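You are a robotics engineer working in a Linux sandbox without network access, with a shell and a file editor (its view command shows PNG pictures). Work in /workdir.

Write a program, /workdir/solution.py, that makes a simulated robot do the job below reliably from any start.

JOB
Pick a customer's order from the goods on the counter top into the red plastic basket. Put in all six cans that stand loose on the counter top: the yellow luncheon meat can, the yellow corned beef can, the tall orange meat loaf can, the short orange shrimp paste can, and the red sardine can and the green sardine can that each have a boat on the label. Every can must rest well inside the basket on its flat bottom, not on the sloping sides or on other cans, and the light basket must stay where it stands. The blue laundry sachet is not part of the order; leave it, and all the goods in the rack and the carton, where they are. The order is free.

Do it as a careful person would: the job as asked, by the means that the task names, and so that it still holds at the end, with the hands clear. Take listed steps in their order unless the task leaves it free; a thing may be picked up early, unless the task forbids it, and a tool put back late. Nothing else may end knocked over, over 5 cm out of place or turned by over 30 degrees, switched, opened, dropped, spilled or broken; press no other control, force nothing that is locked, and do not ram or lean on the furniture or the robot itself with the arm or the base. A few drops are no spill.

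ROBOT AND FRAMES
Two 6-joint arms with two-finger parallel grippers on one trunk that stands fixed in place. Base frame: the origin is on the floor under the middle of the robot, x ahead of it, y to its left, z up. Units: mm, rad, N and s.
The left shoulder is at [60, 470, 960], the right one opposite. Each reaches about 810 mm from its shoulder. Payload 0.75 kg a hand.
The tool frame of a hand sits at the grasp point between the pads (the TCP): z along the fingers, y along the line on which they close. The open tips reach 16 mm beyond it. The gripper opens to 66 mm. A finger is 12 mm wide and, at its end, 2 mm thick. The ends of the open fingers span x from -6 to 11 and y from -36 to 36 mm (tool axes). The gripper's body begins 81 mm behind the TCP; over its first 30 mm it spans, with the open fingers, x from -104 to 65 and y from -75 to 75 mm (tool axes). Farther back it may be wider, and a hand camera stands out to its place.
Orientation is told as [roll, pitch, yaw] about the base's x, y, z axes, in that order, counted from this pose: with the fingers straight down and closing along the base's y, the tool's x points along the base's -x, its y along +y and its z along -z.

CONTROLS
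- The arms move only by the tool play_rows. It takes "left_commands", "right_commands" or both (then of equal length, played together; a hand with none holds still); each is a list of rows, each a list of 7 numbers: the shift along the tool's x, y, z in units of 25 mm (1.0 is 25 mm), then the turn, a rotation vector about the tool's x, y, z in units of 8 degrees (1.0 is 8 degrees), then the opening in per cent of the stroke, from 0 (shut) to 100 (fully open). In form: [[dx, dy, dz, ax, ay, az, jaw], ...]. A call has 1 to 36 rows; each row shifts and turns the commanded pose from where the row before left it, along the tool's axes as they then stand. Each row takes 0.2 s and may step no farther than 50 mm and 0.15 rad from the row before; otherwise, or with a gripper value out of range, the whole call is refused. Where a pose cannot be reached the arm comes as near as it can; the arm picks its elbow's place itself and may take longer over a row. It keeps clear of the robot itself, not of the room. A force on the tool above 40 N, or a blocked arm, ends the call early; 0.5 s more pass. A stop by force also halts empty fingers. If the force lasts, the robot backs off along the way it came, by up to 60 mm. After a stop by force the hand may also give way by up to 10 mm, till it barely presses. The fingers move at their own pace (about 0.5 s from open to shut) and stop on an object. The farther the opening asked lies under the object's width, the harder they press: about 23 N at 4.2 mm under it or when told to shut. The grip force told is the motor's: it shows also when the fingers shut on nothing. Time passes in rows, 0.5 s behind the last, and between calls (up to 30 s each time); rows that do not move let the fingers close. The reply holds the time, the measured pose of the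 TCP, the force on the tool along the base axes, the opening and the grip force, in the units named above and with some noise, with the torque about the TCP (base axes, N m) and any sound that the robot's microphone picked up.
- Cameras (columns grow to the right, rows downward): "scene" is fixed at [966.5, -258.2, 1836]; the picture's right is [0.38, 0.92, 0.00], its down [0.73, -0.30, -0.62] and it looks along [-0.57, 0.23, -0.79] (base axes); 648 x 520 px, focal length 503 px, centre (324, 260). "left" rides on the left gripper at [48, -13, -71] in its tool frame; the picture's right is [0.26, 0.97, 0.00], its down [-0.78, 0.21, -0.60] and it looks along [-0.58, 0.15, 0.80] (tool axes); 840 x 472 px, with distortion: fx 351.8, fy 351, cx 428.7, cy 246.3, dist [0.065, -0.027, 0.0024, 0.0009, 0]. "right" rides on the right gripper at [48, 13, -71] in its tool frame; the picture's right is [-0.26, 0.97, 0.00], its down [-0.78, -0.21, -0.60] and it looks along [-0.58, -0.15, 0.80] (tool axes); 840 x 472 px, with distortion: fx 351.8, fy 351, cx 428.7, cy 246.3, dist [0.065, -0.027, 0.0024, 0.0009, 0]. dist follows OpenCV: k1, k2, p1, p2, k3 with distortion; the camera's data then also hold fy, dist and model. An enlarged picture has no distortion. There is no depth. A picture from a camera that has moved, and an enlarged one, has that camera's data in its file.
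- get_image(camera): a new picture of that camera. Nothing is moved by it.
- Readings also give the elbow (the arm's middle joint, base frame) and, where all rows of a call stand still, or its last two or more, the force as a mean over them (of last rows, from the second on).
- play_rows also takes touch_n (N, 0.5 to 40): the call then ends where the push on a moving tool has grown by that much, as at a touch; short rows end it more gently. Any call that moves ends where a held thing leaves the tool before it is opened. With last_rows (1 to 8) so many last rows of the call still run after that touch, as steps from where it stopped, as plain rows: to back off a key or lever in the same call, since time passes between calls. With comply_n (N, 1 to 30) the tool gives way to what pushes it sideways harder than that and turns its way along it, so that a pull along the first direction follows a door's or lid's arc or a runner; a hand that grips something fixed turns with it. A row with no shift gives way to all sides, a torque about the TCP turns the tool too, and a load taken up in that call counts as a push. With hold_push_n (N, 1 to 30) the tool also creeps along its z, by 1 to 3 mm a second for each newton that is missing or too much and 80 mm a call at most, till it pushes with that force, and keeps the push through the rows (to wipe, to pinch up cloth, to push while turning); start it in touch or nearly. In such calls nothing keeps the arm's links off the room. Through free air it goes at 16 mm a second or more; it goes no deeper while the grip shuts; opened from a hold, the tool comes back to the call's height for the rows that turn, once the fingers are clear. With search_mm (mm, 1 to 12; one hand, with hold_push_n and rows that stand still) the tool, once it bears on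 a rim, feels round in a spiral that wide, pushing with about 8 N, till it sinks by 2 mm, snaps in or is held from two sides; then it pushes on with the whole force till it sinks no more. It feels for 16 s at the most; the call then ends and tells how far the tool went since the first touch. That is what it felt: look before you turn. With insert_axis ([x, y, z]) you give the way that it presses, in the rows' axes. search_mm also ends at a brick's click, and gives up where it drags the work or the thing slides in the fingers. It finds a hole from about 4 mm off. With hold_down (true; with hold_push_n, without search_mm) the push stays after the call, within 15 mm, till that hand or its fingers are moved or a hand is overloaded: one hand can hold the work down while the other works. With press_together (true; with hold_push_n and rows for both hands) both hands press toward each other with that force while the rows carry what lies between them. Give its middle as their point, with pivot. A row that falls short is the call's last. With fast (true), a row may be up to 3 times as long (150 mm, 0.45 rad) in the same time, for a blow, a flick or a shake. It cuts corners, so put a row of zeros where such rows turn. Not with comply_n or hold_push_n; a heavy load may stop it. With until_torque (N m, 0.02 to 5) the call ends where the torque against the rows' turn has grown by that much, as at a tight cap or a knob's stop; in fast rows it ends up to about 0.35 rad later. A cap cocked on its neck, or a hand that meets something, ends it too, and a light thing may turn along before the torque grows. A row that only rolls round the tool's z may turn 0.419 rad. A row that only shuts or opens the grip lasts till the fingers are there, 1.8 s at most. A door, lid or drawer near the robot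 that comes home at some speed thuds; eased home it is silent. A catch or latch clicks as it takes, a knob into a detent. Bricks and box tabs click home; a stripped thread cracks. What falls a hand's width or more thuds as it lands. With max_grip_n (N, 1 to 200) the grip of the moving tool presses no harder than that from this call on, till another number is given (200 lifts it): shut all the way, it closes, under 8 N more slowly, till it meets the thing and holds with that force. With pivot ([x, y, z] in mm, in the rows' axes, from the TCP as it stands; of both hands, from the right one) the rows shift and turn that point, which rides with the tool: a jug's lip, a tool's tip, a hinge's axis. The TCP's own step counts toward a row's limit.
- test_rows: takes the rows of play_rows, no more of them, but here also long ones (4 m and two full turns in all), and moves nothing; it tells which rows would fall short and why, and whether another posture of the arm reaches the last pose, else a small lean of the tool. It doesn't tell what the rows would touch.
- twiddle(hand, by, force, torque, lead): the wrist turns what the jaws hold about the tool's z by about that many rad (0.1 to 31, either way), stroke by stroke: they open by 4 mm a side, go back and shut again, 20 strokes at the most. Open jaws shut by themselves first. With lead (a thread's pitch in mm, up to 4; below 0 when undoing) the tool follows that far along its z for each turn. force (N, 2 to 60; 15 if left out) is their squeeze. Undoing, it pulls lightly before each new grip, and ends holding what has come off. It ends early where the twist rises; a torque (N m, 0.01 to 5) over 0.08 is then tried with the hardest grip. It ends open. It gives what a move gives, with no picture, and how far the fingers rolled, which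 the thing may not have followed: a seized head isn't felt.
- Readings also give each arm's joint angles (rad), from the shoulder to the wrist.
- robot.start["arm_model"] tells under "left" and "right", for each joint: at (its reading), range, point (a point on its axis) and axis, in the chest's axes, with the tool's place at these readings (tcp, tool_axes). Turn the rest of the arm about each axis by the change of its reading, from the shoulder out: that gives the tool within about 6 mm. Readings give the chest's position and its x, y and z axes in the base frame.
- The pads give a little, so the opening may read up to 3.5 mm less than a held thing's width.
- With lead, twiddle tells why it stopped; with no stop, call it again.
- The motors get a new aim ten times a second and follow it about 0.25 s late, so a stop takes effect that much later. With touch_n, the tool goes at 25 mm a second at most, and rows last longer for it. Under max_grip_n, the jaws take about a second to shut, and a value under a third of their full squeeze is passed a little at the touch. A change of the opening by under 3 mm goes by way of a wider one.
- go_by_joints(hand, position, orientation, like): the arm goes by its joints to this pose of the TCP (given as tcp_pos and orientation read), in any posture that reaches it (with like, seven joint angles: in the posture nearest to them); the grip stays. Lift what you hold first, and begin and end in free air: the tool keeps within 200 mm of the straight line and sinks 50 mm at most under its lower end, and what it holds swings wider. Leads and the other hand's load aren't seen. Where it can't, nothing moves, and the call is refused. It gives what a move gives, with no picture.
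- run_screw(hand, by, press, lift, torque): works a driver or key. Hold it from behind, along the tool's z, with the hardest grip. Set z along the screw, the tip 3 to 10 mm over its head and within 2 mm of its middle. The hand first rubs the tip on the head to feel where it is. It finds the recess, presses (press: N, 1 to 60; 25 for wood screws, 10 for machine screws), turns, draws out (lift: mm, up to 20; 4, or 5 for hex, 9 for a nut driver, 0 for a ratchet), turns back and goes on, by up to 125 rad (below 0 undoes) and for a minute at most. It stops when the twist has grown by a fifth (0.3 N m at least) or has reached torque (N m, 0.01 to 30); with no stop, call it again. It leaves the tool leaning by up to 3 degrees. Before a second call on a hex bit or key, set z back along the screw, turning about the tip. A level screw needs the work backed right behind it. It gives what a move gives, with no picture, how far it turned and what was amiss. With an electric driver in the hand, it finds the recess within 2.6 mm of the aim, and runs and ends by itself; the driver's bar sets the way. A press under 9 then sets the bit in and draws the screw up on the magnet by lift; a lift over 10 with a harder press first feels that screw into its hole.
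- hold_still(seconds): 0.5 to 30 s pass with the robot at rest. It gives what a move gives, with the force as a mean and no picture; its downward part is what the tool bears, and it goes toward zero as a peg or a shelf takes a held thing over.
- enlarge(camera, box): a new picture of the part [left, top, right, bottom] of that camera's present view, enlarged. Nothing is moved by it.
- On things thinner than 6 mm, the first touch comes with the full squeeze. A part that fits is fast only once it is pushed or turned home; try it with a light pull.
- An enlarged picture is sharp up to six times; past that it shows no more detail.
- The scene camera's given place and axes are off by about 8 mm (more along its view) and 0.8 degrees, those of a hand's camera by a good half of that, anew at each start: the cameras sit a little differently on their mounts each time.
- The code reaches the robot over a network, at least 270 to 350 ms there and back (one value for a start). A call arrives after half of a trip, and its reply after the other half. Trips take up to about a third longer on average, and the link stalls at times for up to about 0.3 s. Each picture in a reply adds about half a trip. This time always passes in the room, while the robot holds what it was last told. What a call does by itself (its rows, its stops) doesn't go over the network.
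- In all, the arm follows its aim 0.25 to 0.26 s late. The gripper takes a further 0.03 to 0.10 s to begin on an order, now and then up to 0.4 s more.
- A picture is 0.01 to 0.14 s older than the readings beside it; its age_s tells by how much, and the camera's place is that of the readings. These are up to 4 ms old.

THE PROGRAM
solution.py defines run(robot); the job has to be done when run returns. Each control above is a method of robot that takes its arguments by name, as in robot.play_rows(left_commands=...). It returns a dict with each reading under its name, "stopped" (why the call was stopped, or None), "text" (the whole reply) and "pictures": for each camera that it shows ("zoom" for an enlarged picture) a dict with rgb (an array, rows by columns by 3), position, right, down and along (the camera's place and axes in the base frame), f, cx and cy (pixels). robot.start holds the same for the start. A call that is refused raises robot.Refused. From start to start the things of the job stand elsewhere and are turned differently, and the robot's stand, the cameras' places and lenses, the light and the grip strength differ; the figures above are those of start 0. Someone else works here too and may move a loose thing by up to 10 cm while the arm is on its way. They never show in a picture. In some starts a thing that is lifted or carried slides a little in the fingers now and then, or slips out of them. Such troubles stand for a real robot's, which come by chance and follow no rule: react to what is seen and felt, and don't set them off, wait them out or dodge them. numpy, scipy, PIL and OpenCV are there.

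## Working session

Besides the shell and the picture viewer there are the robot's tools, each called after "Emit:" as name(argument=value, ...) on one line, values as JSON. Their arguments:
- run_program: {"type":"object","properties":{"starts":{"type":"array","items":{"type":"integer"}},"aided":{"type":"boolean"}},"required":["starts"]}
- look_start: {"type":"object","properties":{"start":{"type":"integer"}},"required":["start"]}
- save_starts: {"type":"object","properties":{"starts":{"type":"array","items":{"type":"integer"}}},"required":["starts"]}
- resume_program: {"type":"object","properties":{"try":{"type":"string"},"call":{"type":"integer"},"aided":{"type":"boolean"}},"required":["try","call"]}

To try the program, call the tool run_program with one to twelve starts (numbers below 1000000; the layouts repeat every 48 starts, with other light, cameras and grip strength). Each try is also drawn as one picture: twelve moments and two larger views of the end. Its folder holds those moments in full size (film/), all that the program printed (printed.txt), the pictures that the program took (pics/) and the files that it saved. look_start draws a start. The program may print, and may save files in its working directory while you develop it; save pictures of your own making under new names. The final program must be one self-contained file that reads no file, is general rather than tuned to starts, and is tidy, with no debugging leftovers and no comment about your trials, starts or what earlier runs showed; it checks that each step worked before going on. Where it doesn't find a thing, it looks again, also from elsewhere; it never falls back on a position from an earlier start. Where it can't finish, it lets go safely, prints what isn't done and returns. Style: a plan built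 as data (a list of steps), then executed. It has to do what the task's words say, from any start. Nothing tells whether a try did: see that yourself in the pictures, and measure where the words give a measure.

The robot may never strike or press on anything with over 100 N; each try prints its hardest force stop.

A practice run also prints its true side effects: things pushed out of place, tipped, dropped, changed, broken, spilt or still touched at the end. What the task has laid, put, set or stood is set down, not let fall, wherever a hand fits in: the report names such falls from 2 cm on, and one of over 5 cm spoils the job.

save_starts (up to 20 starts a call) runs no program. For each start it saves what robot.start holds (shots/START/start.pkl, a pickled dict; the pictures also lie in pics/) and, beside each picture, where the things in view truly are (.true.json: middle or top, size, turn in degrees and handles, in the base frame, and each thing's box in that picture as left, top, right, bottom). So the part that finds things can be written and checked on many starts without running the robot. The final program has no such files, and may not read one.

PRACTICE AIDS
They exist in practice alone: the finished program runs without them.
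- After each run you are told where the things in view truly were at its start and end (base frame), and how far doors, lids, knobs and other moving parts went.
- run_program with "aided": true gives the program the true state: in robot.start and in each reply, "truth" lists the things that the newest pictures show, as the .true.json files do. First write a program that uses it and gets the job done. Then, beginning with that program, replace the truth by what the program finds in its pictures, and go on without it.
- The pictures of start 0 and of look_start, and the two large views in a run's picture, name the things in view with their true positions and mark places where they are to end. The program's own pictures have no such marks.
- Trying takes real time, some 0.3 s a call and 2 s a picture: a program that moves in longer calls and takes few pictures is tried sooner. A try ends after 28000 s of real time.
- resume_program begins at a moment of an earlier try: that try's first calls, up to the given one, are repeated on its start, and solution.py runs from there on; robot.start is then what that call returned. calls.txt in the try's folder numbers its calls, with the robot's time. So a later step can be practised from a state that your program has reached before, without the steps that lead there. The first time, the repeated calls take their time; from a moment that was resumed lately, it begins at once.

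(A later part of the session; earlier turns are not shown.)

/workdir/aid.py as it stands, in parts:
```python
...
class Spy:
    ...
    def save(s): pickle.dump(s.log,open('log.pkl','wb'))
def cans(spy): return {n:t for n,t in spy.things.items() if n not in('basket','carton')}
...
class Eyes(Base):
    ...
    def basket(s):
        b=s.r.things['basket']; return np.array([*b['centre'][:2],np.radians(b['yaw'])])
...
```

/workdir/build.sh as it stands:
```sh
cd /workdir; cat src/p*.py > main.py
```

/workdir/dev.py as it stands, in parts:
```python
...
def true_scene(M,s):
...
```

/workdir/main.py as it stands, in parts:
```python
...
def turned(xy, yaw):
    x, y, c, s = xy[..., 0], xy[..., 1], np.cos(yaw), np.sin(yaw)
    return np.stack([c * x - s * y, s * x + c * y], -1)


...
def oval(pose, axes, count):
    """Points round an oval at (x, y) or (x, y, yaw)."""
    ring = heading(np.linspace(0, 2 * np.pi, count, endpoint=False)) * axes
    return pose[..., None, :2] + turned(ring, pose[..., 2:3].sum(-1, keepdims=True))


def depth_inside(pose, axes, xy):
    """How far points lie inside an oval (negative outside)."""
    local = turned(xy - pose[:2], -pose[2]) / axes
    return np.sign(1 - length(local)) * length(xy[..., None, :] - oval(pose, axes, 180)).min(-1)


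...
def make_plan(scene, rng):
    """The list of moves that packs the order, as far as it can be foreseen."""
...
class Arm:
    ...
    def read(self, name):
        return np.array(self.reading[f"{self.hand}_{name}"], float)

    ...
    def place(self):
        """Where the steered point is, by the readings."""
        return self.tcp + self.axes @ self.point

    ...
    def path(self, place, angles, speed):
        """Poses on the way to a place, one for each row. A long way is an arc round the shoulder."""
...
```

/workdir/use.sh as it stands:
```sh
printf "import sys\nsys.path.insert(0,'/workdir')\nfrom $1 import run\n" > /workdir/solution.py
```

```bash
cd /workdir && cat src/p5_job.py; cat aid.py | head -120; cat dev.py vis.py
```

```text
# ---------------------------------------------------------------- the job

LOOKOUTS = grid((380, 600), (50, 300, -200, 550, -450))
MOST_MOVES = 24


class Picker:
    def __init__(self, robot):
        self.rng = np.random.default_rng(0)
        self.arms = {hand: Arm(robot, hand) for hand in HANDS}
        self.eyes = Eyes(robot, self.arms, self.rng)
        self.scene = None
        self.phantoms = []          # cans that the scene camera seemed to show and a hand did not find
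        self.lost = 0               # how many cans a whole look round did not find

    def look_at(self, xy, hand=None):
        """A hand's view of a place from high up; the hand is parked again."""
        arm = self.arms[hand or min(HANDS, key=lambda hand: length(xy - SHOULDER[hand][:2]))]
        try:
            arm.overlook(at_height(xy, RIM_Z), LOOK_Z)
            if self.scene and length(xy - self.scene.basket[:2]) < 1:
                return self.eyes.calibrate(arm, self.scene.basket)
            return self.eyes.level_view(arm)[0]
        finally:
            arm.park()

    def find_fixtures(self):
        """Finds the basket, the carton and the sachet, and matches both hands to the scene camera."""
        view = self.eyes.scene_view()
        pose = find_basket(view, 12, self.rng)
        if pose is not None:
            self.eyes.shift[2] -= pose[3]
            view.position[2] -= pose[3]
        for xy in LOOKOUTS:
            if pose is None:
                pose = find_basket(self.look_at(xy), 5, self.rng)
        if pose is None:
            raise Trouble("the basket was not found")
        self.scene = Scene(pose[:3], [])
        views = [view] + [self.look_at(pose[:2], hand) for hand in HANDS]
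        if self.eyes.follow_basket(self.eyes.scene_view(sharp=False), self.scene) is not self.scene:
            raise Trouble("the basket has been moved")
        common = np.mean(list(self.eyes.drift.values()), 0)
        for place in (self.eyes.shift, *(view.position for view in views)):
            place += common
        self.eyes.drift = {hand: drift - common for hand, drift in self.eyes.drift.items()}
        self.scene = Scene(pose[:3] + common, [], find_carton(views, self.rng), find_sachet(view))

    def search(self, view, sightings, phantoms=()):
        """Adds what a view shows of the cans that have not been seen for sure."""
        for finder in (known_cans, standing_cans, lying_cans):
            sure = choose(sightings, SURE)
            kinds = set(lacking(old.can for old in sure))
            for new in finder(view, self.scene, kinds, self.rng) if kinds else ():
                if not any(new.clashes(old) for old in sure) and all(length(new.can.lid - can.lid) > 20 for can in phantoms):
                    sightings.append(new)

    def leads(self, sightings):
        """Places worth a closer look, the likeliest first."""
        sure, seen = choose(sightings, SURE), choose(sightings, SEEN)
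        kinds = lacking(old.can for old in sure)
        cans = [can for can in self.scene.cans + self.phantoms if can.kind in kinds
                and all(length(can.xy - old.can.xy) > CAN_R for old in sure)]
        cans += [new.can for new in choose(sightings, GLIMPSED)[len(sure):]]
        places = [self.scene.basket[:2] if can.in_basket else can.xy for can in cans]
        return places + [self.scene.basket[:2], *LOOKOUTS] * (len(seen) + self.lost < len(ORDER))

    def survey(self):
        """Brings the scene up to date. Where the scene camera leaves doubt, the hands look too."""
        view, sightings, visited = self.eyes.scene_view(), [], []
        self.scene = self.eyes.follow_basket(view, self.scene)
        self.search(view, sightings, self.phantoms)
        while len(visited) < 16:
            places = [xy for xy in self.leads(sightings) if all(length(xy - old) > 45 for old in visited)]
            if not places:
                break
            visited.append(places[0])
            with suppress(Trouble):
                self.search(self.look_at(places[0]), sightings)
        cans = [new.can for new in choose(sightings, SEEN)]
        self.scene, self.lost = replace(self.scene, cans=cans), len(lacking(cans))
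        if self.scene.bounds is None:
            spots = [can.xy for can in cans] + [xy for xy in [self.scene.sachet] if xy is not None]
            outline = np.vstack([oval(self.scene.basket, FLOOR_AXES, 24), *(oval(xy, CAN_R, 12) for xy in spots)])
            self.scene.bounds = cv2.convexHull(np.float32(outline))

    def approach(self, arm, move):
        """Sets the open fingers round a can, guided by the hand's camera; returns its foot and axis."""
        can, drift = self.scene.nearest(move.can), self.eyes.drift[arm.hand]
        arm.overlook(can.middle + drift + UP * (can.top - can.middle[2]) / 2, PARK_Z - 15)
        lid, axis = self.eyes.locate(arm, can, can.lid + drift, can.axis, 11)
        self.eyes.check_unmoved(self.scene.swapping(can))

        def pose(standoff):
            angles = move.pick + (0 if can.upright else wrap(np.arctan2(axis[1], axis[0]) - move.can.lying), 0, 0)
            fingers = tool_axes(*angles)[:, 2]
            return lid - move.depth * axis + standoff * (-fingers if move.slanting else unit(2 * UP - fingers)), angles

        entry, angles = pose(90 if move.slanting else 70)
        arm.go(at_height(entry[:2], max(entry[2], arm.clear_z(angles))), angles, speed=120)
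        if entry[2] < arm.aim[2] - 3:
            arm.go(entry, speed=80)
        standoff = outside = 55 if move.slanting else 45
        for attempt in range(9):
            with suppress(Stopped):
                arm.creep(*pose(standoff))
            lid, axis = self.eyes.locate(arm, can, lid, axis, 4 if attempt else 7)
            miss = pose(standoff)[0] - arm.place
            aside, ease = abs(dot(miss, arm.axes[:, 1])), 0.25 * attempt
            if standoff and aside < 2.5 + ease and length(miss) < 9:
                standoff = 0
            elif not standoff and aside < 3.5 + ease / 2 and length(miss) < 5.5 + ease:
                return lid - can.height * axis, axis
            elif aside > 5.5 or length(miss) > 15:
                standoff = outside
        raise Trouble(f"the fingers could not be set round the {can.kind} can")

    def take(self, arm, move, foot, axis):
        arm.grip(0)
        if not arm.holds() or arm.read("grip_width") < 2 * CAN_R - 4:
            arm.grip(STROKE)
            raise Trouble(f"the fingers missed the {move.can.kind} can")
        arm.bear(foot, axis)
        if not move.drawn:
            arm.rise(arm.clear_z(arm.wish))
            self.eyes.follow_load(arm, move.can)

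    def carry(self, arm, move, foot):
        """Takes the held can over the place for its foot, with its axis as it is to be there."""
        axes = tool_axes(*move.place)
        angles = tool_angles(turning(axes @ arm.load_axis, move.goal.axis) @ axes)
        z = max(arm.clear_z(arm.wish), arm.clear_z(angles))
        arm.rise(z)
        arm.go(at_height(foot[:2], z), angles, speed=110)
        self.eyes.follow_load(arm, move.can)

    def lower(self, arm, move, foot):
        """Sets the held can down and opens; returns the can as it then stands."""
        goal = move.goal
        heights = (HANDLE_Z + 5, HANDLE_Z - 25) * goal.in_basket + (foot[2] + 16,) * (not move.drawn)
        for z in heights:
            arm.creep(at_height(foot[:2], z + (z > foot[2] + 16) * (foot[2] - goal.ground)))
            if arm.place[2] > arm.aim[2] + 16:
                raise Trouble(f"the {goal.kind} can landed on something")
        if heights:
            self.eyes.follow_load(arm, goal)
            with suppress(Stopped):
                arm.creep(foot - 6 * UP, speed=25)
        else:
            arm.creep(at_height(foot[:2], arm.aim[2]), speed=30)
        if arm.place[2] > foot[2] + 14:
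            raise Trouble(f"the {goal.kind} can did not come down")
        standing = replace(goal, xy=goal.xy + (arm.place - foot)[:2])
        arm.grip(RELEASE if goal.in_basket else STROKE)
        return standing

    def withdraw(self, arm, move):
        """Takes the open hand back the way it came, and parks it."""
        if move.slanting and arm.tcp[2] < arm.clear_z(arm.wish) - 10:
            with suppress(Stopped):
                arm.go(arm.aim - 80 * arm.axes[:, 2], speed=60)
        arm.rise(arm.clear_z(arm.wish) + 10)
        arm.opening = STROKE
        arm.park()

    def put_back(self, arm, move, foot):
        """Lets go safely of a can that cannot go to its goal: where it came from, else on a free spot."""
        back = replace(move, goal=replace(move.can, packed=False), place=move.pick)
        spots = open_spots(self.scene.swapping(move.can), 8)
        for xy in [move.can.xy] + sorted(spots, key=lambda xy: length(xy - move.can.xy))[:2]:
            back = back if xy is move.can.xy else replace(back, goal=replace(back.goal, xy=xy, in_basket=False))
            with suppress(Trouble):
                place = foot + at_height(xy - move.can.xy, 0)
                if not move.drawn:
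                    self.carry(arm, back, place)
                return self.lower(arm, back, place)
            if not arm.holds():
                break
        with suppress(Trouble):
            if arm.holds():
                arm.go(at_height(arm.aim[:2], foot[2]), speed=25)
        return None

    def carry_out(self, move):
        """Does one move of the plan and notes where its can then is; tells whether it went as planned."""
        arm, can, foot, done = self.arms[move.hand], self.scene.nearest(move.can), None, False
        try:
            foot, axis = self.approach(arm, move)
            self.take(arm, move, foot, axis)
            shift = foot - can.foot if move.drawn else self.eyes.drift[arm.hand]
            if not move.drawn:
                self.carry(arm, move, move.goal.foot + shift)
                self.eyes.check_unmoved(self.scene.swapping(can))
            can, done = self.lower(arm, move, move.goal.foot + shift), True
        except Trouble as trouble:
            print(f"Trouble: {trouble}.")
            if isinstance(trouble, NotThere):
                self.phantoms.append(can)
            if arm.holds():
                can = self.put_back(arm, move, foot) or can
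            if arm.opening == 0:
                can = replace(can, xy=arm.place[:2], in_basket=False, packed=False)
                arm.grip(STROKE)
        self.scene = self.scene.swapping(move.can, can)
        self.withdraw(arm, move)
        return done

    def work(self):
        for arm in self.arms.values():
            arm.park()
        for patience in (2, 1, 0):
            try:
                self.find_fixtures()
                break
            except Trouble:
                self.scene = None
                if not patience:
                    raise
        plan, foreseen = [], None
        self.survey()
        for _ in range(MOST_MOVES):
            if not plan or not self.scene.matches(foreseen):
                plan, foreseen = make_plan(self.scene, self.rng), self.scene
            if not plan:
                break
            move = plan.pop(0)
            if self.carry_out(move):
                foreseen = foreseen.swapping(move.can, move.goal)
            else:
                plan = []
            self.survey()

    def report(self):
        cans = self.scene.cans if self.scene else []
        for kind in lacking(cans):
            print(f"Not done: the {kind} can was not found.")
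        for can in (can for can in cans if not can.packed):
            print(f"Not done: the {can.kind} can could not be stood in the basket.")


def run(robot):
    picker = Picker(robot)
    try:
        picker.work()
    except Trouble as trouble:
        print(f"Given up: {trouble}.")
    picker.report()
import sys, pickle, numpy as np, dev
sys.path.insert(0,'/workdir')
import main as M
np.set_printoptions(suppress=True,precision=1,linewidth=200)
class Spy:
    def __init__(s,robot):
        s.robot=robot; s.start=robot.start; s.Refused=robot.Refused; s.n=0; s.log=[]; s.things={}; s.sachet=None; s.absorb(robot.start); s.tag=''; s.t=0
    def absorb(s,r):
        T=r.get('truth',[]); b=[t for t in T if t['name']=='plastic basket']
        if b: s.things['basket']=b[0]
        c=dev.carton_of(T)
        for t in T:
            if 'sachet' in t['name'] and abs(t['centre'][2]-925)<8 and t['centre'][1]<250: s.sachet=t
        if c is not None: s.things['carton']=c
        for t in T:
            if t['name'].endswith(' can') and 'fish' not in t['name']:
                n=t['name']
                if n.startswith('boat'):
                    if 'red' not in s.things and t['centre'][1]>s.things['basket']['centre'][1]: n='red'
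                    elif 'green' not in s.things and t['centre'][1]<s.things['basket']['centre'][1]: n='green'
                    else:
                        two=[u for u in T if u['name']==t['name']]
                        d=lambda u,k: np.linalg.norm(np.array(u['centre'])-s.things[k]['centre']) if k in s.things else 1e4
                        n=min(('red','green'),key=lambda k:d(t,k))
                        if len(two)==2:
                            o=[u for u in two if u is not t][0]
                            if d(o,n)<d(t,n): n='green' if n=='red' else 'red'
                s.things[n]=t
    def __getattr__(s,name):
        def f(**k):
            r=getattr(s.robot,name)(**k); s.n+=1; s.absorb(r); s.t=r.get('time',s.t)
            e={a:b for a,b in r.items() if a not in('pictures','text','truth')}
            s.log.append(dict(n=s.n,call=name,args=k,reply=e,things=dict(s.things),tag=s.tag,sachet=s.sachet,truth=r.get('truth') if r.get('pictures') else None,pics={c:{a:b for a,b in p.items() if a!='rgb'} for c,p in r.get('pictures',{}).items()}))
            if r.get('stopped') or any('out of reach' in k for k in r): log('   STOP',s.n,r.get('stopped'),[(k,r[k]) for k in r if 'out of reach' in k])
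            snd=[l for l in r['text'].split('\n') if 'sound' in l or 'heard' in l]
            if snd: log('   SOUND',s.n,snd)
            return r
        return f
    def save(s): pickle.dump(s.log,open('log.pkl','wb'))
def cans(spy): return {n:t for n,t in spy.things.items() if n not in('basket','carton')}
Base=M.Eyes
class Eyes(Base):
    def __init__(s,robot,arms,rng): Base.__init__(s,robot,arms,rng); s.r=robot
    def basket(s):
        b=s.r.things['basket']; return np.array([*b['centre'][:2],np.radians(b['yaw'])])
    def survey(s):
        s.r.tag='survey'; s.scene_view(); b=s.basket(); out=[]
        for n,t in cans(s.r).items():
            xy=np.array(t['centre'][:2]); c=M.Can(dev.KIND.get(n,n),xy,bool(M.depth_inside(b,M.FLOOR_AXES,xy)>0)); c.name=n
            if t['tilt']>20: log('TIPPED',t)
            if t['tilt']>20 and not c.packed: continue
            if 'carton' in s.r.things and M.carton_gap(s.r.things['carton'],xy)<15: continue
            out.append(c)
        return M.Scene(b,out,s.r.things.get('carton'))
    def calibrate(s,arm,scene):
        s.r.tag='calibrate'; v=s.hand_view(arm); p=arm.tcp
        def sc(q,b):
            R=M.Rotation.from_rotvec(np.radians(q[:,3:])).inv()
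            return sum(M.can_edges(v,M.CanShape(v,p+R.apply(np.r_[c.xy,c.top]-p-q[:,:3]),R.apply(M.UP)),c.height,b) for c in scene.cans)
        q,score=M.best_fit(4,sc,np.zeros(6),[4,4,4,3,3,3],6,s.rng,rounds=22)
        log('CALIB',arm.hand,q,score)
        if score>0.8: arm.twist=M.rotation(np.radians(q[3:])@arm.axes)
    def begin(s,move,scene):
        s.name=getattr(move.can,'name',None) or s.name; s.move=move
        log('MOVE',s.r.n,'t',s.r.t,s.name,move.hand,move.can.xy,'tilt %.0f'%np.degrees(move.tilt),'->',move.goal,move.into_basket,np.round(getattr(move,'costs',0),2).tolist())
    def lid(s,arm,can,guess,radius):
        s.r.tag='lid%d %s'%(radius,s.name); s.r.get_image(camera=arm.hand); t=s.r.things[s.name]
        lid=np.r_[t['centre'][:2],t['centre'][2]+can.height/2]
        log('   lid',s.r.n,np.r_[M.turned((lid-arm.place)[:2],-arm.pose[3]),(lid-arm.place)[2]],'err',arm.place-arm.aim)
        if np.linalg.norm(lid-guess)>radius+5: raise M.Trouble('moved by %s'%(lid-guess))
        return lid
    def load(s,arm,can):
        s.note(arm,can,'load'); t=s.r.things[s.name]; d=np.array(t['centre'])-M.UP*can.height/2-arm.place
        if abs(d[2])>5: arm.point=arm.point+arm.axes.T@[0,0,d[2]]
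    def note(s,arm,can,tag,pic=True):
        if not pic: return log('  ',tag,s.r.n,'err',arm.place-arm.aim,'F',arm.read('contact_force'))
        s.r.tag=tag+' '+s.name; s.r.get_image(camera=arm.hand); t=s.r.things[s.name]
        foot=np.array(t['centre'])-M.UP*can.height/2
        log('  ',tag,s.r.n,'err',arm.place-arm.aim,'true-read',foot-arm.place,'true-goal',foot[:2]-s.move.goal,'footz %.0f'%t['foot_top_z'][0],'tilt',t['tilt'],'lean %.0f'%np.degrees(arm.pose[4]-arm.pose[5]),'w',arm.read('grip_width'),'F',arm.read('contact_force'),'basket',s.r.things['basket']['centre'][:2])
def log(*a): print(*a,file=open('notes.txt','a'))
def run(robot):
    M.Eyes=Eyes; M.print=log; spy=Spy(robot)
    try: M.run(spy)
    finally: spy.save()
import json, numpy as np
KIND={'luncheon meat can':'yellow','corned beef can':'yellow','meat loaf can':'orange','shrimp paste can':'short'}
def carton_of(things):
    for t in things:
        if t['name']=='sardine carton': return np.array(t["centre"][:2])
        if t['name']=='sardine carton front flap': return np.array([t['centre'][0]+112,t["centre"][1]])
        if t['name']=='card drawer': return np.array([t['centre'][0]+257,t["centre"][1]-32])
CARTON={0:(805,400),4:(805,400),5:(755,400),8:(755,400)}
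def true_scene(M,s):
    allt=sum((json.load(open(f'/workdir/shots/{s}/pics/000_{c}.true.json'))['things'] for c in ('scene','left','right')),[])
    b=[t for t in allt if t['name']=='plastic basket'][0]
    cans={(t['name'],*t['centre'][:2]) for t in allt if t['name'].endswith(' can') and 'fish' not in t['name']}
    cs=[M.Can(KIND.get(n,'red' if y>b['centre'][1] else 'green'),np.array([x,y])) for n,x,y in sorted(cans)]
    car=carton_of(allt)
    if car is None and s in CARTON: car=np.array(CARTON[s],float)
    return M.Scene(np.array([*b['centre'][:2],np.radians(b['yaw'])]),cs,car)
import sys,glob,pickle,json,numpy as np,cv2
sys.path.insert(0,'/workdir')
import main as M, lib, dev
from PIL import Image
from scipy.spatial.transform import Rotation as Rot
np.set_printoptions(suppress=True,precision=1,linewidth=200)
rng=np.random.default_rng(0)
def canvas(v,k=1): return cv2.resize((255*np.clip(v.rgb,0,1)**0.75).astype(np.uint8),None,fx=k,fy=k,interpolation=cv2.INTER_CUBIC)
def draw(im,v,pts,col,k=1):
    p=v.pixels(np.asarray(pts,float)).ravel(); uv=np.clip(np.c_[p.real,p.imag],-5000,5000); lib.draw(im,uv,col,k,False)
def drawcan(im,v,lid,axis,h,col,k=1):
    s=M.CanShape(v,np.array(lid,float),np.array(axis,float),h)
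    s.along_outline(lambda c:draw(im,v,c,col,k) or 0)
def sheet(ims,cols,out='/workdir/v/a.png',scale=1):
    h=max(i.shape[0] for i in ims); w=max(i.shape[1] for i in ims); rows=-(-len(ims)//cols); S=np.zeros((h*rows,w*cols,3),np.uint8)
    for n,i in enumerate(ims): S[n//cols*h:n//cols*h+i.shape[0],n%cols*w:n%cols*w+i.shape[1]]=i
    Image.fromarray(cv2.resize(S,None,fx=scale,fy=scale,interpolation=cv2.INTER_AREA)).save(out)
def shots(run):
    """log entries with their picture files"""
    L=pickle.load(open(f'/workdir/{run}/log.pkl','rb')); F=[f for f in sorted(glob.glob(f'/workdir/{run}/pics/*.png'),key=lambda f:int(f.split('/')[-1].split('_')[0])) if '/000_' not in f]
    last={}
    for e in L:
        last={**last,**e['reply']}; e['reply']=last
    E=[e for e in L if e['pics']]
    assert len(E)==len(F),(len(E),len(F))
    for e,f in zip(E,F): e['file']=f
    return E
def tool(r,h): return np.array(r[h+'_tcp_pos']),Rot.from_euler('xyz',r[h+'_orientation']).as_matrix()@np.diag([-1.,1,-1])

def stitched(E4):
    P=[lib.load(e['file']) for e in E4]
    return {**P[0],'rgb':np.vstack([np.hstack([p['rgb'] for p in P[:2]]),np.hstack([p['rgb'] for p in P[2:]])])}
def surveys(run):
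    E=[e for e in shots(run) if e['tag']=='survey']
    return [E[i:i+4] for i in range(0,len(E),4)]
def scene_of(e):
    b=e['things']['basket']; b=np.array([*b['centre'][:2],np.radians(b['yaw'])]); out=[]
    for n,t in e['things'].items():
        if n in('basket','carton') or t['centre'][2]<900: continue
        xy=np.array(t['centre'][:2]); c=M.Can(dev.KIND.get(n,n),xy,in_basket=bool(M.depth_inside(b,M.FLOOR_AXES,xy)>0)); c.t=t; out.append(c)
    c=e["things"].get("carton"); return M.Scene(b,out,None if c is None else np.array(c[:2]))
RUNS=[f'runs/015_start{s}' for s in (0,1,4,5,6,8,11,12,13,16,17,19)]
def stitched(E4):
    import os
    P=[lib.load(e['file']) for e in E4]; whole=lib.load(os.path.dirname(E4[0]['file'])+'/000_scene.png')['rgb']; T=[]
    for p,e in zip(P,E4):
        l,t,r,b=e['args']['box']; T.append(p['rgb']*np.median((whole[t:b,l:r]+1.)/(p['rgb'][::2,::2]+1.)))
    return {**P[0],'rgb':np.vstack([np.hstack(T[:2]),np.hstack(T[2:])])}
import os
def mounts(run):
    f=f'/workdir/{run}/mounts.pkl'
    if not os.path.exists(f):
        s=int(run.split('start')[1]); S=pickle.load(open(f'/workdir/shots/{s%48}/start.pkl','rb')); out={}
        for h in M.HANDS:
            v=M.View(S['pictures'][h]); p,T=tool(S,h); v.position=(v.position-p)@T; v.axes=v.axes@T
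            sh,sc=M.best_fit(3,lambda t,b:M.finger_score(v,t,b),np.zeros(3),[6,6,6],3.5,rng); out[h]=(v.position+sh,v.axes,sh,sc)
        pickle.dump(out,open(f,'wb'))
    return pickle.load(open(f,'rb'))
def handview(run,e,twist=np.eye(3),**k):
    h=list(e['pics'])[0]; v=M.View(lib.load(e['file']),**k); p,T=tool(e['reply'],h); T=T@twist; m=mounts(run)[h]
    v.position,v.axes=p+T@m[0],m[1]@T.T
    for f in M.finger_edges(e['reply'][h+'_grip_width'],62): v.ignore(p+f.reshape(-1,3)@T.T)
    return h,v,p,T
def twists(run):
    f=f'/workdir/{run}/twists.pkl'
    if not os.path.exists(f):
        sys.path.insert(0,'/workdir/t'); import reg; out={}
        for e in shots(run):
            if e['tag']=='calibrate':
                h,v,p,T=handview(run,e); w,_,_=reg.manhattan(v); out[h]=M.rotation(np.radians(w)@T)
        pickle.dump(out,open(f,'wb'))
    return pickle.load(open(f,'rb'))
def truecan(e):
    n=e['tag'].split(' ',1)[1]; t=e['things'][n]; c=M.Can(dev.KIND.get(n,n),np.array(t['centre'][:2])); return c,np.array(t['centre'])+M.UP*c.height/2,t
```

```bash
cd /workdir && cp aid.py src_old/aid_old.py && python - <<'EOF'
s=open('aid.py').read()
head=s[:s.index('Base=M.Eyes')]
head=head.replace("s.things={};","s.things={}; s.notes=[];")
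tail='''
import time, traceback
def log(*a): print(*a,file=open('notes.txt','a'))
SPY=None
def desc(c): return '%s%s%s%s'%(c.kind,np.round(c.xy).astype(int).tolist(),'P' if c.packed else 'B' if c.in_basket else '','' if c.upright else ' lying %.0f%s'%(np.degrees(c.lying),'!' if c.ends_known else '?'))
def truth_of(can,near=None):
    C=[(n,t) for n,t in cans(SPY).items() if dev.KIND.get(n,n)==can.kind]
    if not C: return None
    xy=can.xy if near is None else near
    return min(C,key=lambda nt:np.linalg.norm(np.array(nt[1]['centre'][:2])-xy))[1]
def wrap(cls,name,before=None,after=None,tag=None):
    f=getattr(cls,name)
    def g(*a,**k):
        old=SPY.tag
        if tag: SPY.tag=tag(*a,**k) if callable(tag) else tag
        if before: before(*a,**k)
        try: r=f(*a,**k)
        finally: SPY.tag=old
        if after: after(r,*a,**k)
        return r
    setattr(cls,name,g)
def install():
    M.print=lambda *a: (log('!!',SPY.n,*a),print(*a))
    def after_survey(r,p):
        out=[]
        for c in p.scene.cans:
            t=truth_of(c); out.append(desc(c)+('' if t is None else ' e%.0f'%np.linalg.norm(np.array(t['centre'][:2])-c.xy)+(' TILT%.0f'%t['tilt'] if t['tilt']>3 else '')))
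        log('SURVEY',SPY.n,'t%.0f cpu%.0f'%(SPY.t,time.process_time()),'; '.join(out),'| scores',LAST.get('choose'))
    wrap(M.Picker,'survey',after=after_survey,tag='survey')
    def after_choose(r,s,least):
        if least==M.SEEN: LAST['choose']=[round(float(n.score),2) for n in r]
    wrap(M,'choose',after=after_choose)
    def after_fix(r,p):
        b=SPY.things.get('basket'); sc=p.scene
        log('FIX',SPY.n,'basket',sc.basket[:2],'%.0f'%np.degrees(sc.basket[2]),None if b is None else (np.array(b['centre'][:2]),b['yaw']),'carton',sc.carton,SPY.things.get('carton'),'sachet',sc.sachet,'shift',p.eyes.shift,'drift',p.eyes.drift,'twist',[np.degrees(M.Rotation.from_matrix(a.twist).as_rotvec()) for a in p.arms.values()])
    wrap(M.Picker,'find_fixtures',after=after_fix,tag='fix')
    wrap(M.Picker,'look_at',before=lambda p,xy,hand=None:log('  look_at',SPY.n,xy,hand),tag='look')
    def before_move(p,m):
        LAST['move']=m
        log('MOVE',SPY.n,'t%.0f'%SPY.t,m.hand,desc(m.can),np.degrees(m.pick),'->',desc(m.goal),np.degrees(m.place),'depth',m.depth,'slant'*m.slanting,'drawn'*m.drawn)
    wrap(M.Picker,'carry_out',before=before_move)
    def after_pin(r,view,can,lid,axis,doubt,sway,rng): LAST['pin']=(r,lid,axis)
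    wrap(M,'pinpoint',after=after_pin)
    def after_loc(r,e,arm,can,lid,axis,doubt):
        t=truth_of(can); (l,a,c),_,_=LAST['pin']; yaw=arm.wish[0]
        log('   loc',SPY.n,'d%d clear %.2f'%(doubt,c),'moved',l-lid,'lid-tcp',np.r_[M.turned((l-arm.place)[:2],-yaw),(l-arm.place)[2]],'err',arm.place-arm.aim,'' if t is None else ('seen-true',l-a*can.height/2-t['centre']))
    wrap(M.Eyes,'locate',after=after_loc,tag='locate')
    def before_load(e,arm,can): LAST['point']=arm.point.copy()
    def after_load(r,e,arm,can):
        (l,a,c),l0,a0=LAST['pin']; t=truth_of(can,arm.place[:2]); d=(l-can.height*a)-(l0-can.height*a0)
        log('   load',SPY.n,'clear %.2f'%c,'foot moved',d,'axis',np.degrees(a-a0),'TAKEN' if (arm.point!=LAST['point']).any() else '','err',arm.place-arm.aim,'w',arm.read('grip_width'),'' if t is None else ('true-read',np.array(t['centre'])-M.UP*can.height/2-arm.place,'tilt',t['tilt']))
    wrap(M.Eyes,'follow_load',before=before_load,after=after_load,tag='load')
    def before_grip(arm,opening):
        if opening: log('   open',SPY.n,'place',arm.place,'err',arm.place-arm.aim,'F',arm.read('contact_force'))
    def after_grip(r,arm,opening):
        if not opening: log('   shut',SPY.n,'w',arm.read('grip_width'),'F',arm.read('contact_force'))
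    wrap(M.Arm,'grip',before=before_grip,after=after_grip)
    def after_plan(r,scene,rng): log('PLAN',SPY.n,'cpu%.0f'%time.process_time(),[(m.hand[0],m.can.kind,desc(m.goal)) for m in r])
    wrap(M,'make_plan',after=after_plan)
    def verdict(p):
        b=SPY.things.get('basket')
        if b:
            b=np.array([*b['centre'][:2],np.radians(b['yaw'])])
            log('END t%.0f calls %d cpu %.0f'%(SPY.t,SPY.n,time.process_time()),[(dev.KIND.get(n,n),round(float(M.depth_inside(b,M.FLOOR_AXES,np.array(t['centre'][:2])))-27,1),t['tilt'],t['foot_top_z'][0]) for n,t in cans(SPY).items()])
    wrap(M.Picker,'report',before=verdict)
LAST={}
def run(robot):
    global SPY
    SPY=Spy(robot); install()
    try: M.run(SPY)
    except Exception:
        log(traceback.format_exc()); raise
    finally: SPY.save()
'''
open('aid.py','w').write(head+tail)
EOF
sh build.sh; cat > t/plan.py <<'EOF'
import sys,time; sys.path.insert(0,'/workdir')
import main as M, dev, numpy as np, cv2
np.set_printoptions(suppress=True,precision=1,linewidth=200)
def desc(c): return '%s%s%s%s'%(c.kind,np.round(c.xy).astype(int).tolist(),'P' if c.packed else 'B' if c.in_basket else '','' if c.upright else ' lying %.0f%s'%(np.degrees(c.lying),'!' if c.ends_known else '?'))
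def scene(s):
    sc=dev.true_scene(M,s)
    sc.bounds=cv2.convexHull(np.float32(np.vstack([M.oval(sc.basket,M.FLOOR_AXES,24)]+[M.oval(c.xy,27,12) for c in sc.cans])))
    return sc
if __name__=='__main__':
  for s in map(int,sys.argv[1:]):
    sc=scene(s); t=time.time(); P=M.make_plan(sc,np.random.default_rng(0))
    print('start',s,len(sc.cans),'cans','%.1fs'%(time.time()-t),'basket',sc.basket,'carton',sc.carton)
    for m in P: print('   ',m.hand,desc(m.can),np.degrees(m.pick),'->',desc(m.goal),np.degrees(m.place),m.depth,'slant'*m.slanting,'drawn'*m.drawn)
EOF
OMP_NUM_THREADS=1 python t/plan.py 0 3 15 2>&1 | tail -50
```

```text
start 0 6 cans 16.6s basket [489.   59.   -1.7] carton [805. 400.]
    right short[581, -216] [60. 53.  0.] -> short[416, -128] [-10.  53.   0.] 14.0  
    left short[416, -128] [-30.  53.   0.] -> short[516, -7]P [-70.  53.   0.] 14.0  
    left yellow[444, 421] [-10.  35.   0.] -> yellow[528, 125]P [10. 35.  0.] 14.0  
    right orange[417, -308] [40. 53.  0.] -> orange[540, 53]P [40. 53.  0.] 14.0  
    left red[631, 334] [ 0. 28.  0.] -> red[474, 62]P [-10.  28.   0.] 14.0  
    left yellow[480, 264] [-40.  10.   0.] -> yellow[462, 125]P [-40.  10.   0.] 14.0  
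    right green[411, -214] [40. 28.  0.] -> green[450, 2]P [30. 28.  0.] 14.0  
start 3 6 cans 14.2s basket [529.  -63.   -0.3] carton [706. 350.]
    left red[635, 143] [ 0. 50.  0.] -> red[555, 143] [ 0. 50.  0.] 54.0 slant drawn
    right short[603, -293] [-40.  41.   0.] -> short[583, -30]P [40. 41.  0.] 14.0  
    left yellow[448, 369] [-10.  20.   0.] -> yellow[404, 100] [-50.  20.   0.] 14.0  
    right yellow[404, 100] [30. 53.  0.] -> yellow[610, -90]P [ 0. 53.  0.] 14.0  
    right yellow[355, 187] [70. 53.  0.] -> yellow[517, -9]P [70. 53.  0.] 14.0  
    right green[422, -262] [30. 28.  0.] -> green[547, -84]P [30. 28.  0.] 14.0  
    left red[555, 143] [-20.  35.   0.] -> red[380, 64] [-50.  35.   0.] 14.0  
    right red[380, 64] [40. 28.  0.] -> red[460, -39]P [60. 28.  0.] 14.0  
    right orange[505, -368] [10. 20.  0.] -> orange[484, -102]P [60. 20.  0.] 14.0  
start 15 6 cans 8.7s basket [415.  -16.   -2.8] carton [656. 400.]
    right short[465, -233] [30. 35.  0.] -> short[448, 32]P [60. 35.  0.] 14.0  
    left yellow[298, 189] [-50.  41.   0.] -> yellow[484, -25]P [-40.  41.   0.] 14.0  
    right green[313, -217] [40. 28.  0.] -> green[418, -49]P [ 0. 28.  0.] 14.0  
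    left yellow[343, 348] [-20.  20.   0.] -> yellow[376, 14]P [-60.  20.   0.] 14.0  
    right orange[346, -339] [20. 10.  0.] -> orange[346, -49]P [40. 10.  0.] 14.0  
```

```bash
cd /workdir && sh use.sh aid && cat solution.py
```

```text
import sys
sys.path.insert(0,'/workdir')
from aid import run
```

Emit:
run_program(starts=[4], aided=true)

```text
start 4: the program ran to its end; ended at 432 s after 220 calls; force stops 2, the hardest at 40 N; side effects: none; picture: runs/016_start4/film.png
truly, at the start (base frame, mm): shrimp paste can middle [593.0, -280.0, 947.0], turned -19.0 degrees; plastic basket middle [499.0, 9.0, 963.0], turned 174.0 degrees; luncheon meat can middle [442.0, 262.0, 964.0], turned -108.0 degrees; boat-label sardine can middle [449.0, -185.0, 964.0], turned -135.0 degrees; boat-label sardine can middle [574.0, 198.0, 964.0], turned 57.0 degrees; corned beef can middle [526.0, 290.0, 964.0], turned -44.0 degrees; meat loaf can middle [502.0, -341.0, 964.0], turned 98.0 degrees; red basket handle middle [506.0, 73.0, 1010.0], turned to -0.0 degrees (shut 0.0, open 180.0)
truly, at the end (base frame, mm): shrimp paste can middle [544.0, 49.0, 950.0], turned 70.0 degrees; plastic basket middle [499.0, 9.0, 963.0], turned 174.0 degrees; luncheon meat can middle [589.0, -5.0, 967.0], turned -129.0 degrees; boat-label sardine can middle [480.0, 55.0, 967.0], turned -135.0 degrees; boat-label sardine can middle [420.0, 30.0, 967.0], turned 68.0 degrees; corned beef can middle [528.0, -22.0, 967.0], turned -54.0 degrees; meat loaf can middle [453.0, -27.0, 967.0], turned 128.0 degrees
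truly, parts that move: red basket handle turns from 0 (shut) to 180 (open) degrees: -0 at the start, -0 to -0 on the way, -0 at the end; sardine carton right flap turns from 0 (shut) to 194 (open) degrees: 186 at the start, 186 to 186 on the way, 186 at the end; sardine carton front flap turns from 0 (shut) to 252 (open) degrees: 248 at the start, 248 to 248 on the way, 248 at the end; cloth drawer slides from 0 (shut) to 280 (open) mm: 0 at the start, 0 to 0 on the way, 0 at the end; card drawer slides from 0 (shut) to 280 (open) mm: 0 at the start, 0 to 0 on the way, 0 at the end; sardine carton left flap turns from 0 (shut) to 194 (open) degrees: 186 at the start, 186 to 186 on the way, 186 at the end; sardine carton back flap turns from 0 (shut) to 196 (open) degrees: 192 at the start, 192 to 192 on the way, 192 at the end
```

```bash
cd /workdir && cat runs/016_start4/notes.txt
```

```text
  look_at 11 [496.8  26.4] left
  look_at 15 [496.8  26.4] right
FIX 20 basket [498.4   3.8] 175 (array([499.,   9.]), 174.0) carton [763.2 399.1] [755. 400.] sachet [725.8 -53.3] shift [  1.6 -22.6   5. ] drift {'left': array([-1.6, -0.2,  0. ]), 'right': array([1.6, 0.2, 0. ])} twist [array([ 1.3,  1.5, -1.6]), array([ 0.8, -1.9,  1.6])]
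  look_at 25 [ 446.  -187.3] None
SURVEY 29 t66 cpu27 orange[498, -341] e4; red[575, 191] e7; yellow[443, 257] e5; short[589, -282] e4; green[444, -189] e6; yellow[527, 284] e6 | scores [0.85, 0.83, 0.79, 0.77, 0.74, 0.67]
PLAN 29 cpu44 [('r', 'short', 'short[546, 43]P'), ('l', 'yellow', 'yellow[582, -11]P'), ('l', 'yellow', 'yellow[519, -32]P'), ('r', 'green', 'green[480, 49]P'), ('r', 'orange', 'orange[453, -32]P'), ('l', 'red', 'red[420, 22]P')]
MOVE 29 t66 right short[589, -282] [-50.  47.   0.] -> short[546, 43]P [40. 47.  0.] depth 14.0  
   loc 31 d11 clear 0.68 moved [ 3.9 -0.1 -2.9] lid-tcp [ 112.    -2.8 -134.5] err [-1.8  0.9  0.6] ('seen-true', array([ 1.8, -1.6, -2.9]))
   loc 36 d7 clear 0.75 moved [-0.9 -5.6  1. ] lid-tcp [ 17.8  -5.6 -29.9] err [-1.5  1.8 -1.2] ('seen-true', array([ 0.3, -8.1, -1.8]))
   loc 38 d4 clear 0.72 moved [ 0.6  0.2 -1.9] lid-tcp [ 12.4   0.2 -27.6] err [-1.3  2.7 -4.9] ('seen-true', array([ 0.9, -8.1, -3.7]))
   loc 40 d4 clear 0.76 moved [0.3 1.  2.2] lid-tcp [-1.   1.9 12.5] err [-1.6  2.3 -1.3] ('seen-true', array([ 1. , -6.8, -1.5]))
   shut 41 w 52.3 F [-4.2 -0.2  6.5]
   load 43 clear 0.71 foot moved [ 0.8 -4.3 -0.8] axis [ 1.   1.3 -0. ] TAKEN err [-0.   2.9  1.7] w 52.3 ('true-read', array([-4.3,  6.8,  3.7]), 'tilt', 1)
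   load 45 clear 0.87 foot moved [-2.3 -3.3 -0.5] axis [-0.7  1.4  0. ] TAKEN err [-0.3 -2.7  2.7] w 52.3 ('true-read', array([-7.8,  3.1,  3.2]), 'tilt', 8)
   load 50 clear 0.81 foot moved [ 0.6 -0.8  0.1] axis [-1.2  0.8 -0. ]  err [-1.9  0.2  2.9] w 52.3 ('true-read', array([-4.7,  4.4,  1.7]), 'tilt', 1)
   open 51 place [547.8  44.  922.3] err [-2.1  1.1  8.2] F [17.9 20.5  3. ]
SURVEY 62 t143 cpu58 orange[498, -341] e4; red[575, 190] e8; yellow[443, 257] e5; short[546, 44]P e6; yellow[527, 284] e6; green[446, -187] e4 | scores [0.95, 0.93, 0.89, 0.86, 0.77, 0.7]
MOVE 62 t143 left yellow[443, 257] [-10.  53.   0.] -> yellow[582, -11]P [-30.  53.   0.] depth 14.0  
   loc 64 d11 clear 0.66 moved [ 2.9 -0.7  1.1] lid-tcp [ 88.9   3.7 -96.9] err [-2.3 -2.   0.5] ('seen-true', array([ 2.1, -6. ,  0.9]))
   loc 69 d7 clear 0.67 moved [-9.2 -5.3  2.2] lid-tcp [  5.5  -4.6 -27.9] err [-0.8 -0.3  2.4] ('seen-true', array([ -7.2, -12.1,   3.1]))
   loc 71 d4 clear 0.71 moved [-0.5 -0.6  0.1] lid-tcp [ 11.6  -1.6 -28.7] err [0.5 0.6 2.2] ('seen-true', array([ -7.9, -13. ,   3.2]))
   loc 73 d4 clear 0.75 moved [-0.1  0.9 -0.9] lid-tcp [ 1.5  2.2 12.9] err [-1.4 -0.1  2.4] ('seen-true', array([ -9.1, -12. ,   2.3]))
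   shut 74 w 52.4 F [-3.8  2.3  2.4]
   load 76 clear 0.78 foot moved [-0.6  0.  -0.7] axis [ 0.5  0.  -0. ]  err [-2.1 -1.1  1.1] w 52.4 ('true-read', array([ 6. , 11. , -6.3]), 'tilt', 1)
   load 78 clear 0.77 foot moved [-0.6 -0.2 -0.7] axis [1.1 0.1 0. ]  err [-0.6  3.6 -0.3] w 52.4 ('true-read', array([ 3.8,  8.9, -7. ]), 'tilt', 3)
   STOP 82 stopped in row 4 (left hand): the force on the tool passed its limit at 40 N (the readings are from after the stop); the commanded pose is now the measured one []
   STOP 84 stopped in row 4 (left hand): the force on the tool passed its limit at 40 N (the readings are from after the stop); the commanded pose is now the measured one []
   load 87 clear 0.78 foot moved [-0.9 -0.4 -0.8] axis [ 0.7  0.7 -0. ]  err [-2.7 -0.1 -3.2] w 52.4 ('true-read', array([ 6.9,  9.1, -6.7]), 'tilt', 1)
   open 88 place [584.1 -14.4 929.6] err [ 0.6 -3.   9.4] F [  6.8 -10.2  10.2]
SURVEY 98 t207 cpu76 orange[498, -341] e4; yellow[586, -14]P e10; red[575, 190] e8; short[546, 44]P e6; yellow[527, 284] e6; green[446, -187] e4 | scores [0.95, 0.95, 0.93, 0.84, 0.73, 0.7]
MOVE 98 t207 left yellow[527, 284] [-10.  53.   0.] -> yellow[519, -32]P [-20.  53.   0.] depth 14.0  
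   loc 100 d11 clear 0.62 moved [ 2.8  1.3 -0.1] lid-tcp [ 89.3   5.  -98.4] err [-3.1 -1.7  0.8] ('seen-true', array([ 2.4, -5.1, -0.3]))
   loc 105 d7 clear 0.72 moved [-8.3 -5.3  5.2] lid-tcp [  6.   -5.8 -23.9] err [-0.4  0.9  1.2] ('seen-true', array([ -5.5, -11.2,   4.9]))
   loc 107 d4 clear 0.72 moved [ 0.1 -0.9 -0.6] lid-tcp [ 12.3  -0.9 -30.1] err [0.6 1.  1.7] ('seen-true', array([ -5.3, -11.9,   4.3]))
   loc 109 d4 clear 0.71 moved [-1.3  0.5 -1. ] lid-tcp [-0.4  1.3 13.3] err [-0.6  0.2  1.4] ('seen-true', array([ -7.8, -11.7,   3.3]))
   shut 110 w 52.4 F [-4.1  4.3  2.3]
   load 112 clear 0.81 foot moved [-0.6 -0.9 -0.5] axis [ 0.5  1.1 -0. ]  err [-0.3 -1.   0.8] w 52.4 ('true-read', array([ 4.6,  8.4, -6.7]), 'tilt', 1)
   load 114 clear 0.75 foot moved [-0.9 -0.6 -0.6] axis [0.8 0.6 0. ]  err [-0.6  1.8 -4.4] w 52.4 ('true-read', array([ 5.8,  8.7, -6.6]), 'tilt', 2)
   load 119 clear 0.84 foot moved [-0.6 -0.8 -0.5] axis [ 0.7  0.8 -0. ]  err [-1.9 -0.6 -5. ] w 52.4 ('true-read', array([ 7.6, 10. , -6.4]), 'tilt', 1)
   open 120 place [520.9 -32.3 928.4] err [ 1.2 -0.4  6.4] F [ 4.5 -9.   9.3]
SURVEY 130 t268 cpu93 orange[498, -341] e4; red[575, 191] e7; yellow[586, -14]P e10; yellow[523, -32]P e11; short[546, 44]P e6; green[446, -187] e4 | scores [0.95, 0.94, 0.93, 0.83, 0.76, 0.7]
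MOVE 130 t268 right green[444, -189] [40. 41.  0.] -> green[480, 49]P [40. 41.  0.] depth 14.0  
   loc 132 d11 clear 0.64 moved [ 2.3  0.6 -3.5] lid-tcp [  88.7   -1.6 -103.6] err [-1.7 -0.3  2.6] ('seen-true', array([ 0.8, -1.4, -3.7]))
   loc 137 d7 clear 0.73 moved [ 1.1 -2.8  0.5] lid-tcp [  9.6  -2.3 -29.3] err [-1.5 -1.2  2.3] ('seen-true', array([ 2.5, -3.8, -3.2]))
   loc 139 d4 clear 0.66 moved [ 0.2 -0.3 -0.1] lid-tcp [-0.8 -1.4 14.4] err [-1.8 -0.1  1.8] ('seen-true', array([ 2.4, -4.3, -3.2]))
   shut 140 w 52.7 F [-6.2 -3.3  0.4]
   load 142 clear 0.73 foot moved [ 1.4  0.5 -0. ] axis [-0.3  0.1 -0. ]  err [-1.   0.3  3.4] w 52.7 ('true-read', array([-1. ,  3.1,  3.8]), 'tilt', 1)
   load 144 clear 0.66 foot moved [3.4 0.8 0.1] axis [-0.6  0.2 -0.1]  err [-0.8 -2.4 -4.7] w 52.7 ('true-read', array([-8.3,  1.4,  3.8]), 'tilt', 7)
   load 149 clear 0.71 foot moved [1.2 0.1 0.1] axis [-0.5  0.1  0. ]  err [-3.9 -0.8 -0.7] w 52.7 ('true-read', array([-3.1,  6.2,  4.7]), 'tilt', 0)
   open 150 place [482.9  48.8 919.5] err [-3.  -1.   1.8] F [0.2 0.4 4.1]
SURVEY 160 t321 cpu106 green[481, 49]P e7; orange[498, -341] e4; red[575, 191] e7; yellow[586, -14]P e10; yellow[523, -32]P e11; short[546, 44]P e6 | scores [0.97, 0.95, 0.94, 0.93, 0.83, 0.73]
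MOVE 160 t321 right orange[498, -341] [20. 20.  0.] -> orange[453, -32]P [50. 20.  0.] depth 14.0  
   loc 162 d11 clear 0.67 moved [ 4.2 -0.5 -2.3] lid-tcp [  91.5   -2.8 -101.1] err [-3.   0.3  1.3] ('seen-true', array([ 1.4, -0.1, -2.5]))
   loc 167 d7 clear 0.68 moved [-0.7 -1.5  0.7] lid-tcp [  4.1  -1.3 -31.3] err [-2.   0.7  0.8] ('seen-true', array([ 0.9, -1.5, -1.8]))
   loc 169 d4 clear 0.73 moved [-0.4 -0.4  0.8] lid-tcp [-1.   0.2 15. ] err [-1.4  0.3  0.6] ('seen-true', array([ 0.7, -1.9, -1. ]))
   shut 170 w 52.7 F [-3.7 -1.3  4.8]
   load 172 clear 0.74 foot moved [-0.2  0.  -0.9] axis [ 0.1 -0.3 -0. ]  err [-0.5  0.1  1.7] w 52.7 ('true-read', array([-0.8,  1.1,  0.4]), 'tilt', 1)
   load 174 clear 0.71 foot moved [-0.3  0.  -0.8] axis [ 0.3 -0.4 -0. ]  err [-0.2 -2.7 -1.6] w 52.7 ('true-read', array([-6.8, -0.4,  0.5]), 'tilt', 7)
   load 179 clear 0.70 foot moved [-0.3 -0.4 -0.8] axis [ 0.2  0.  -0. ]  err [-1.1 -1.  -2.6] w 52.7 ('true-read', array([-1.7,  4. ,  1.4]), 'tilt', 1)
   open 180 place [455.1 -31.2 922.4] err [-1.1 -0.2  2.7] F [ 8.9 10.   8.7]
SURVEY 191 t379 cpu120 red[575, 191] e7; orange[453, -31]P e5; yellow[586, -14]P e10; green[481, 49]P e7; yellow[523, -32]P e11; short[546, 44]P e6 | scores [0.94, 0.93, 0.93, 0.91, 0.84, 0.73]
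MOVE 191 t379 left red[575, 191] [-30.  20.   0.] -> red[420, 22]P [-20.  20.   0.] depth 14.0  
   loc 193 d11 clear 0.75 moved [ 4.3  1.3 -0.1] lid-tcp [ 87.7   5.4 -97.4] err [-0.8 -2.2 -0.2] ('seen-true', array([ 4.2, -6.3, -0.3]))
   loc 197 d7 clear 0.72 moved [-3.3  1.2  2.6] lid-tcp [  2.   -0.6 -26.2] err [-1.3 -1.  -3.3] ('seen-true', array([ 0.9, -4.8,  2.3]))
   loc 199 d4 clear 0.72 moved [-0.3  0.2  0.4] lid-tcp [-0.2 -1.3 15.6] err [-1.   0.3 -4.5] ('seen-true', array([ 0.9, -4.9,  2.7]))
   shut 200 w 52.7 F [ 6.9 -2.7  0. ]
   load 202 clear 0.76 foot moved [-1.   0.4 -0. ] axis [0.3 0.1 0. ]  err [-0.3 -1.9 -2.7] w 52.7 ('true-read', array([-6.2,  8.7, -3.5]), 'tilt', 5)
   load 204 clear 0.74 foot moved [-0.6  1.1 -0.6] axis [ 0.4 -0.5  0.1]  err [ 0.5 -0.4  0.3] w 52.7 ('true-read', array([-4.3, 10.8, -3.1]), 'tilt', 5)
   load 209 clear 0.39 foot moved [ 4.   2.7 -1.8] axis [-1.2 -1.8 -0. ]  err [-1.5  1.  -2.9] w 52.7 ('true-read', array([-0.1,  9. , -1.7]), 'tilt', 3)
   open 210 place [421.   20.9 925. ] err [0.7 0.3 5.1] F [ 10.  -16.1  16.4]
SURVEY 220 t429 cpu133 orange[453, -31]P e4; yellow[586, -14]P e10; green[481, 49]P e7; red[423, 21]P e9; yellow[523, -32]P e11; short[546, 44]P e6 | scores [0.92, 0.91, 0.9, 0.9, 0.83, 0.74]
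PLAN 220 cpu133 []
END t429 calls 220 cpu 133 [('short', 12.6, 0, 923.0), ('yellow', 4.8, 0, 923.0), ('green', 17.9, 0, 923.0), ('red', 12.4, 0, 923.0), ('yellow', 31.2, 0, 923.0), ('orange', 15.7, 0, 923.0)]
```

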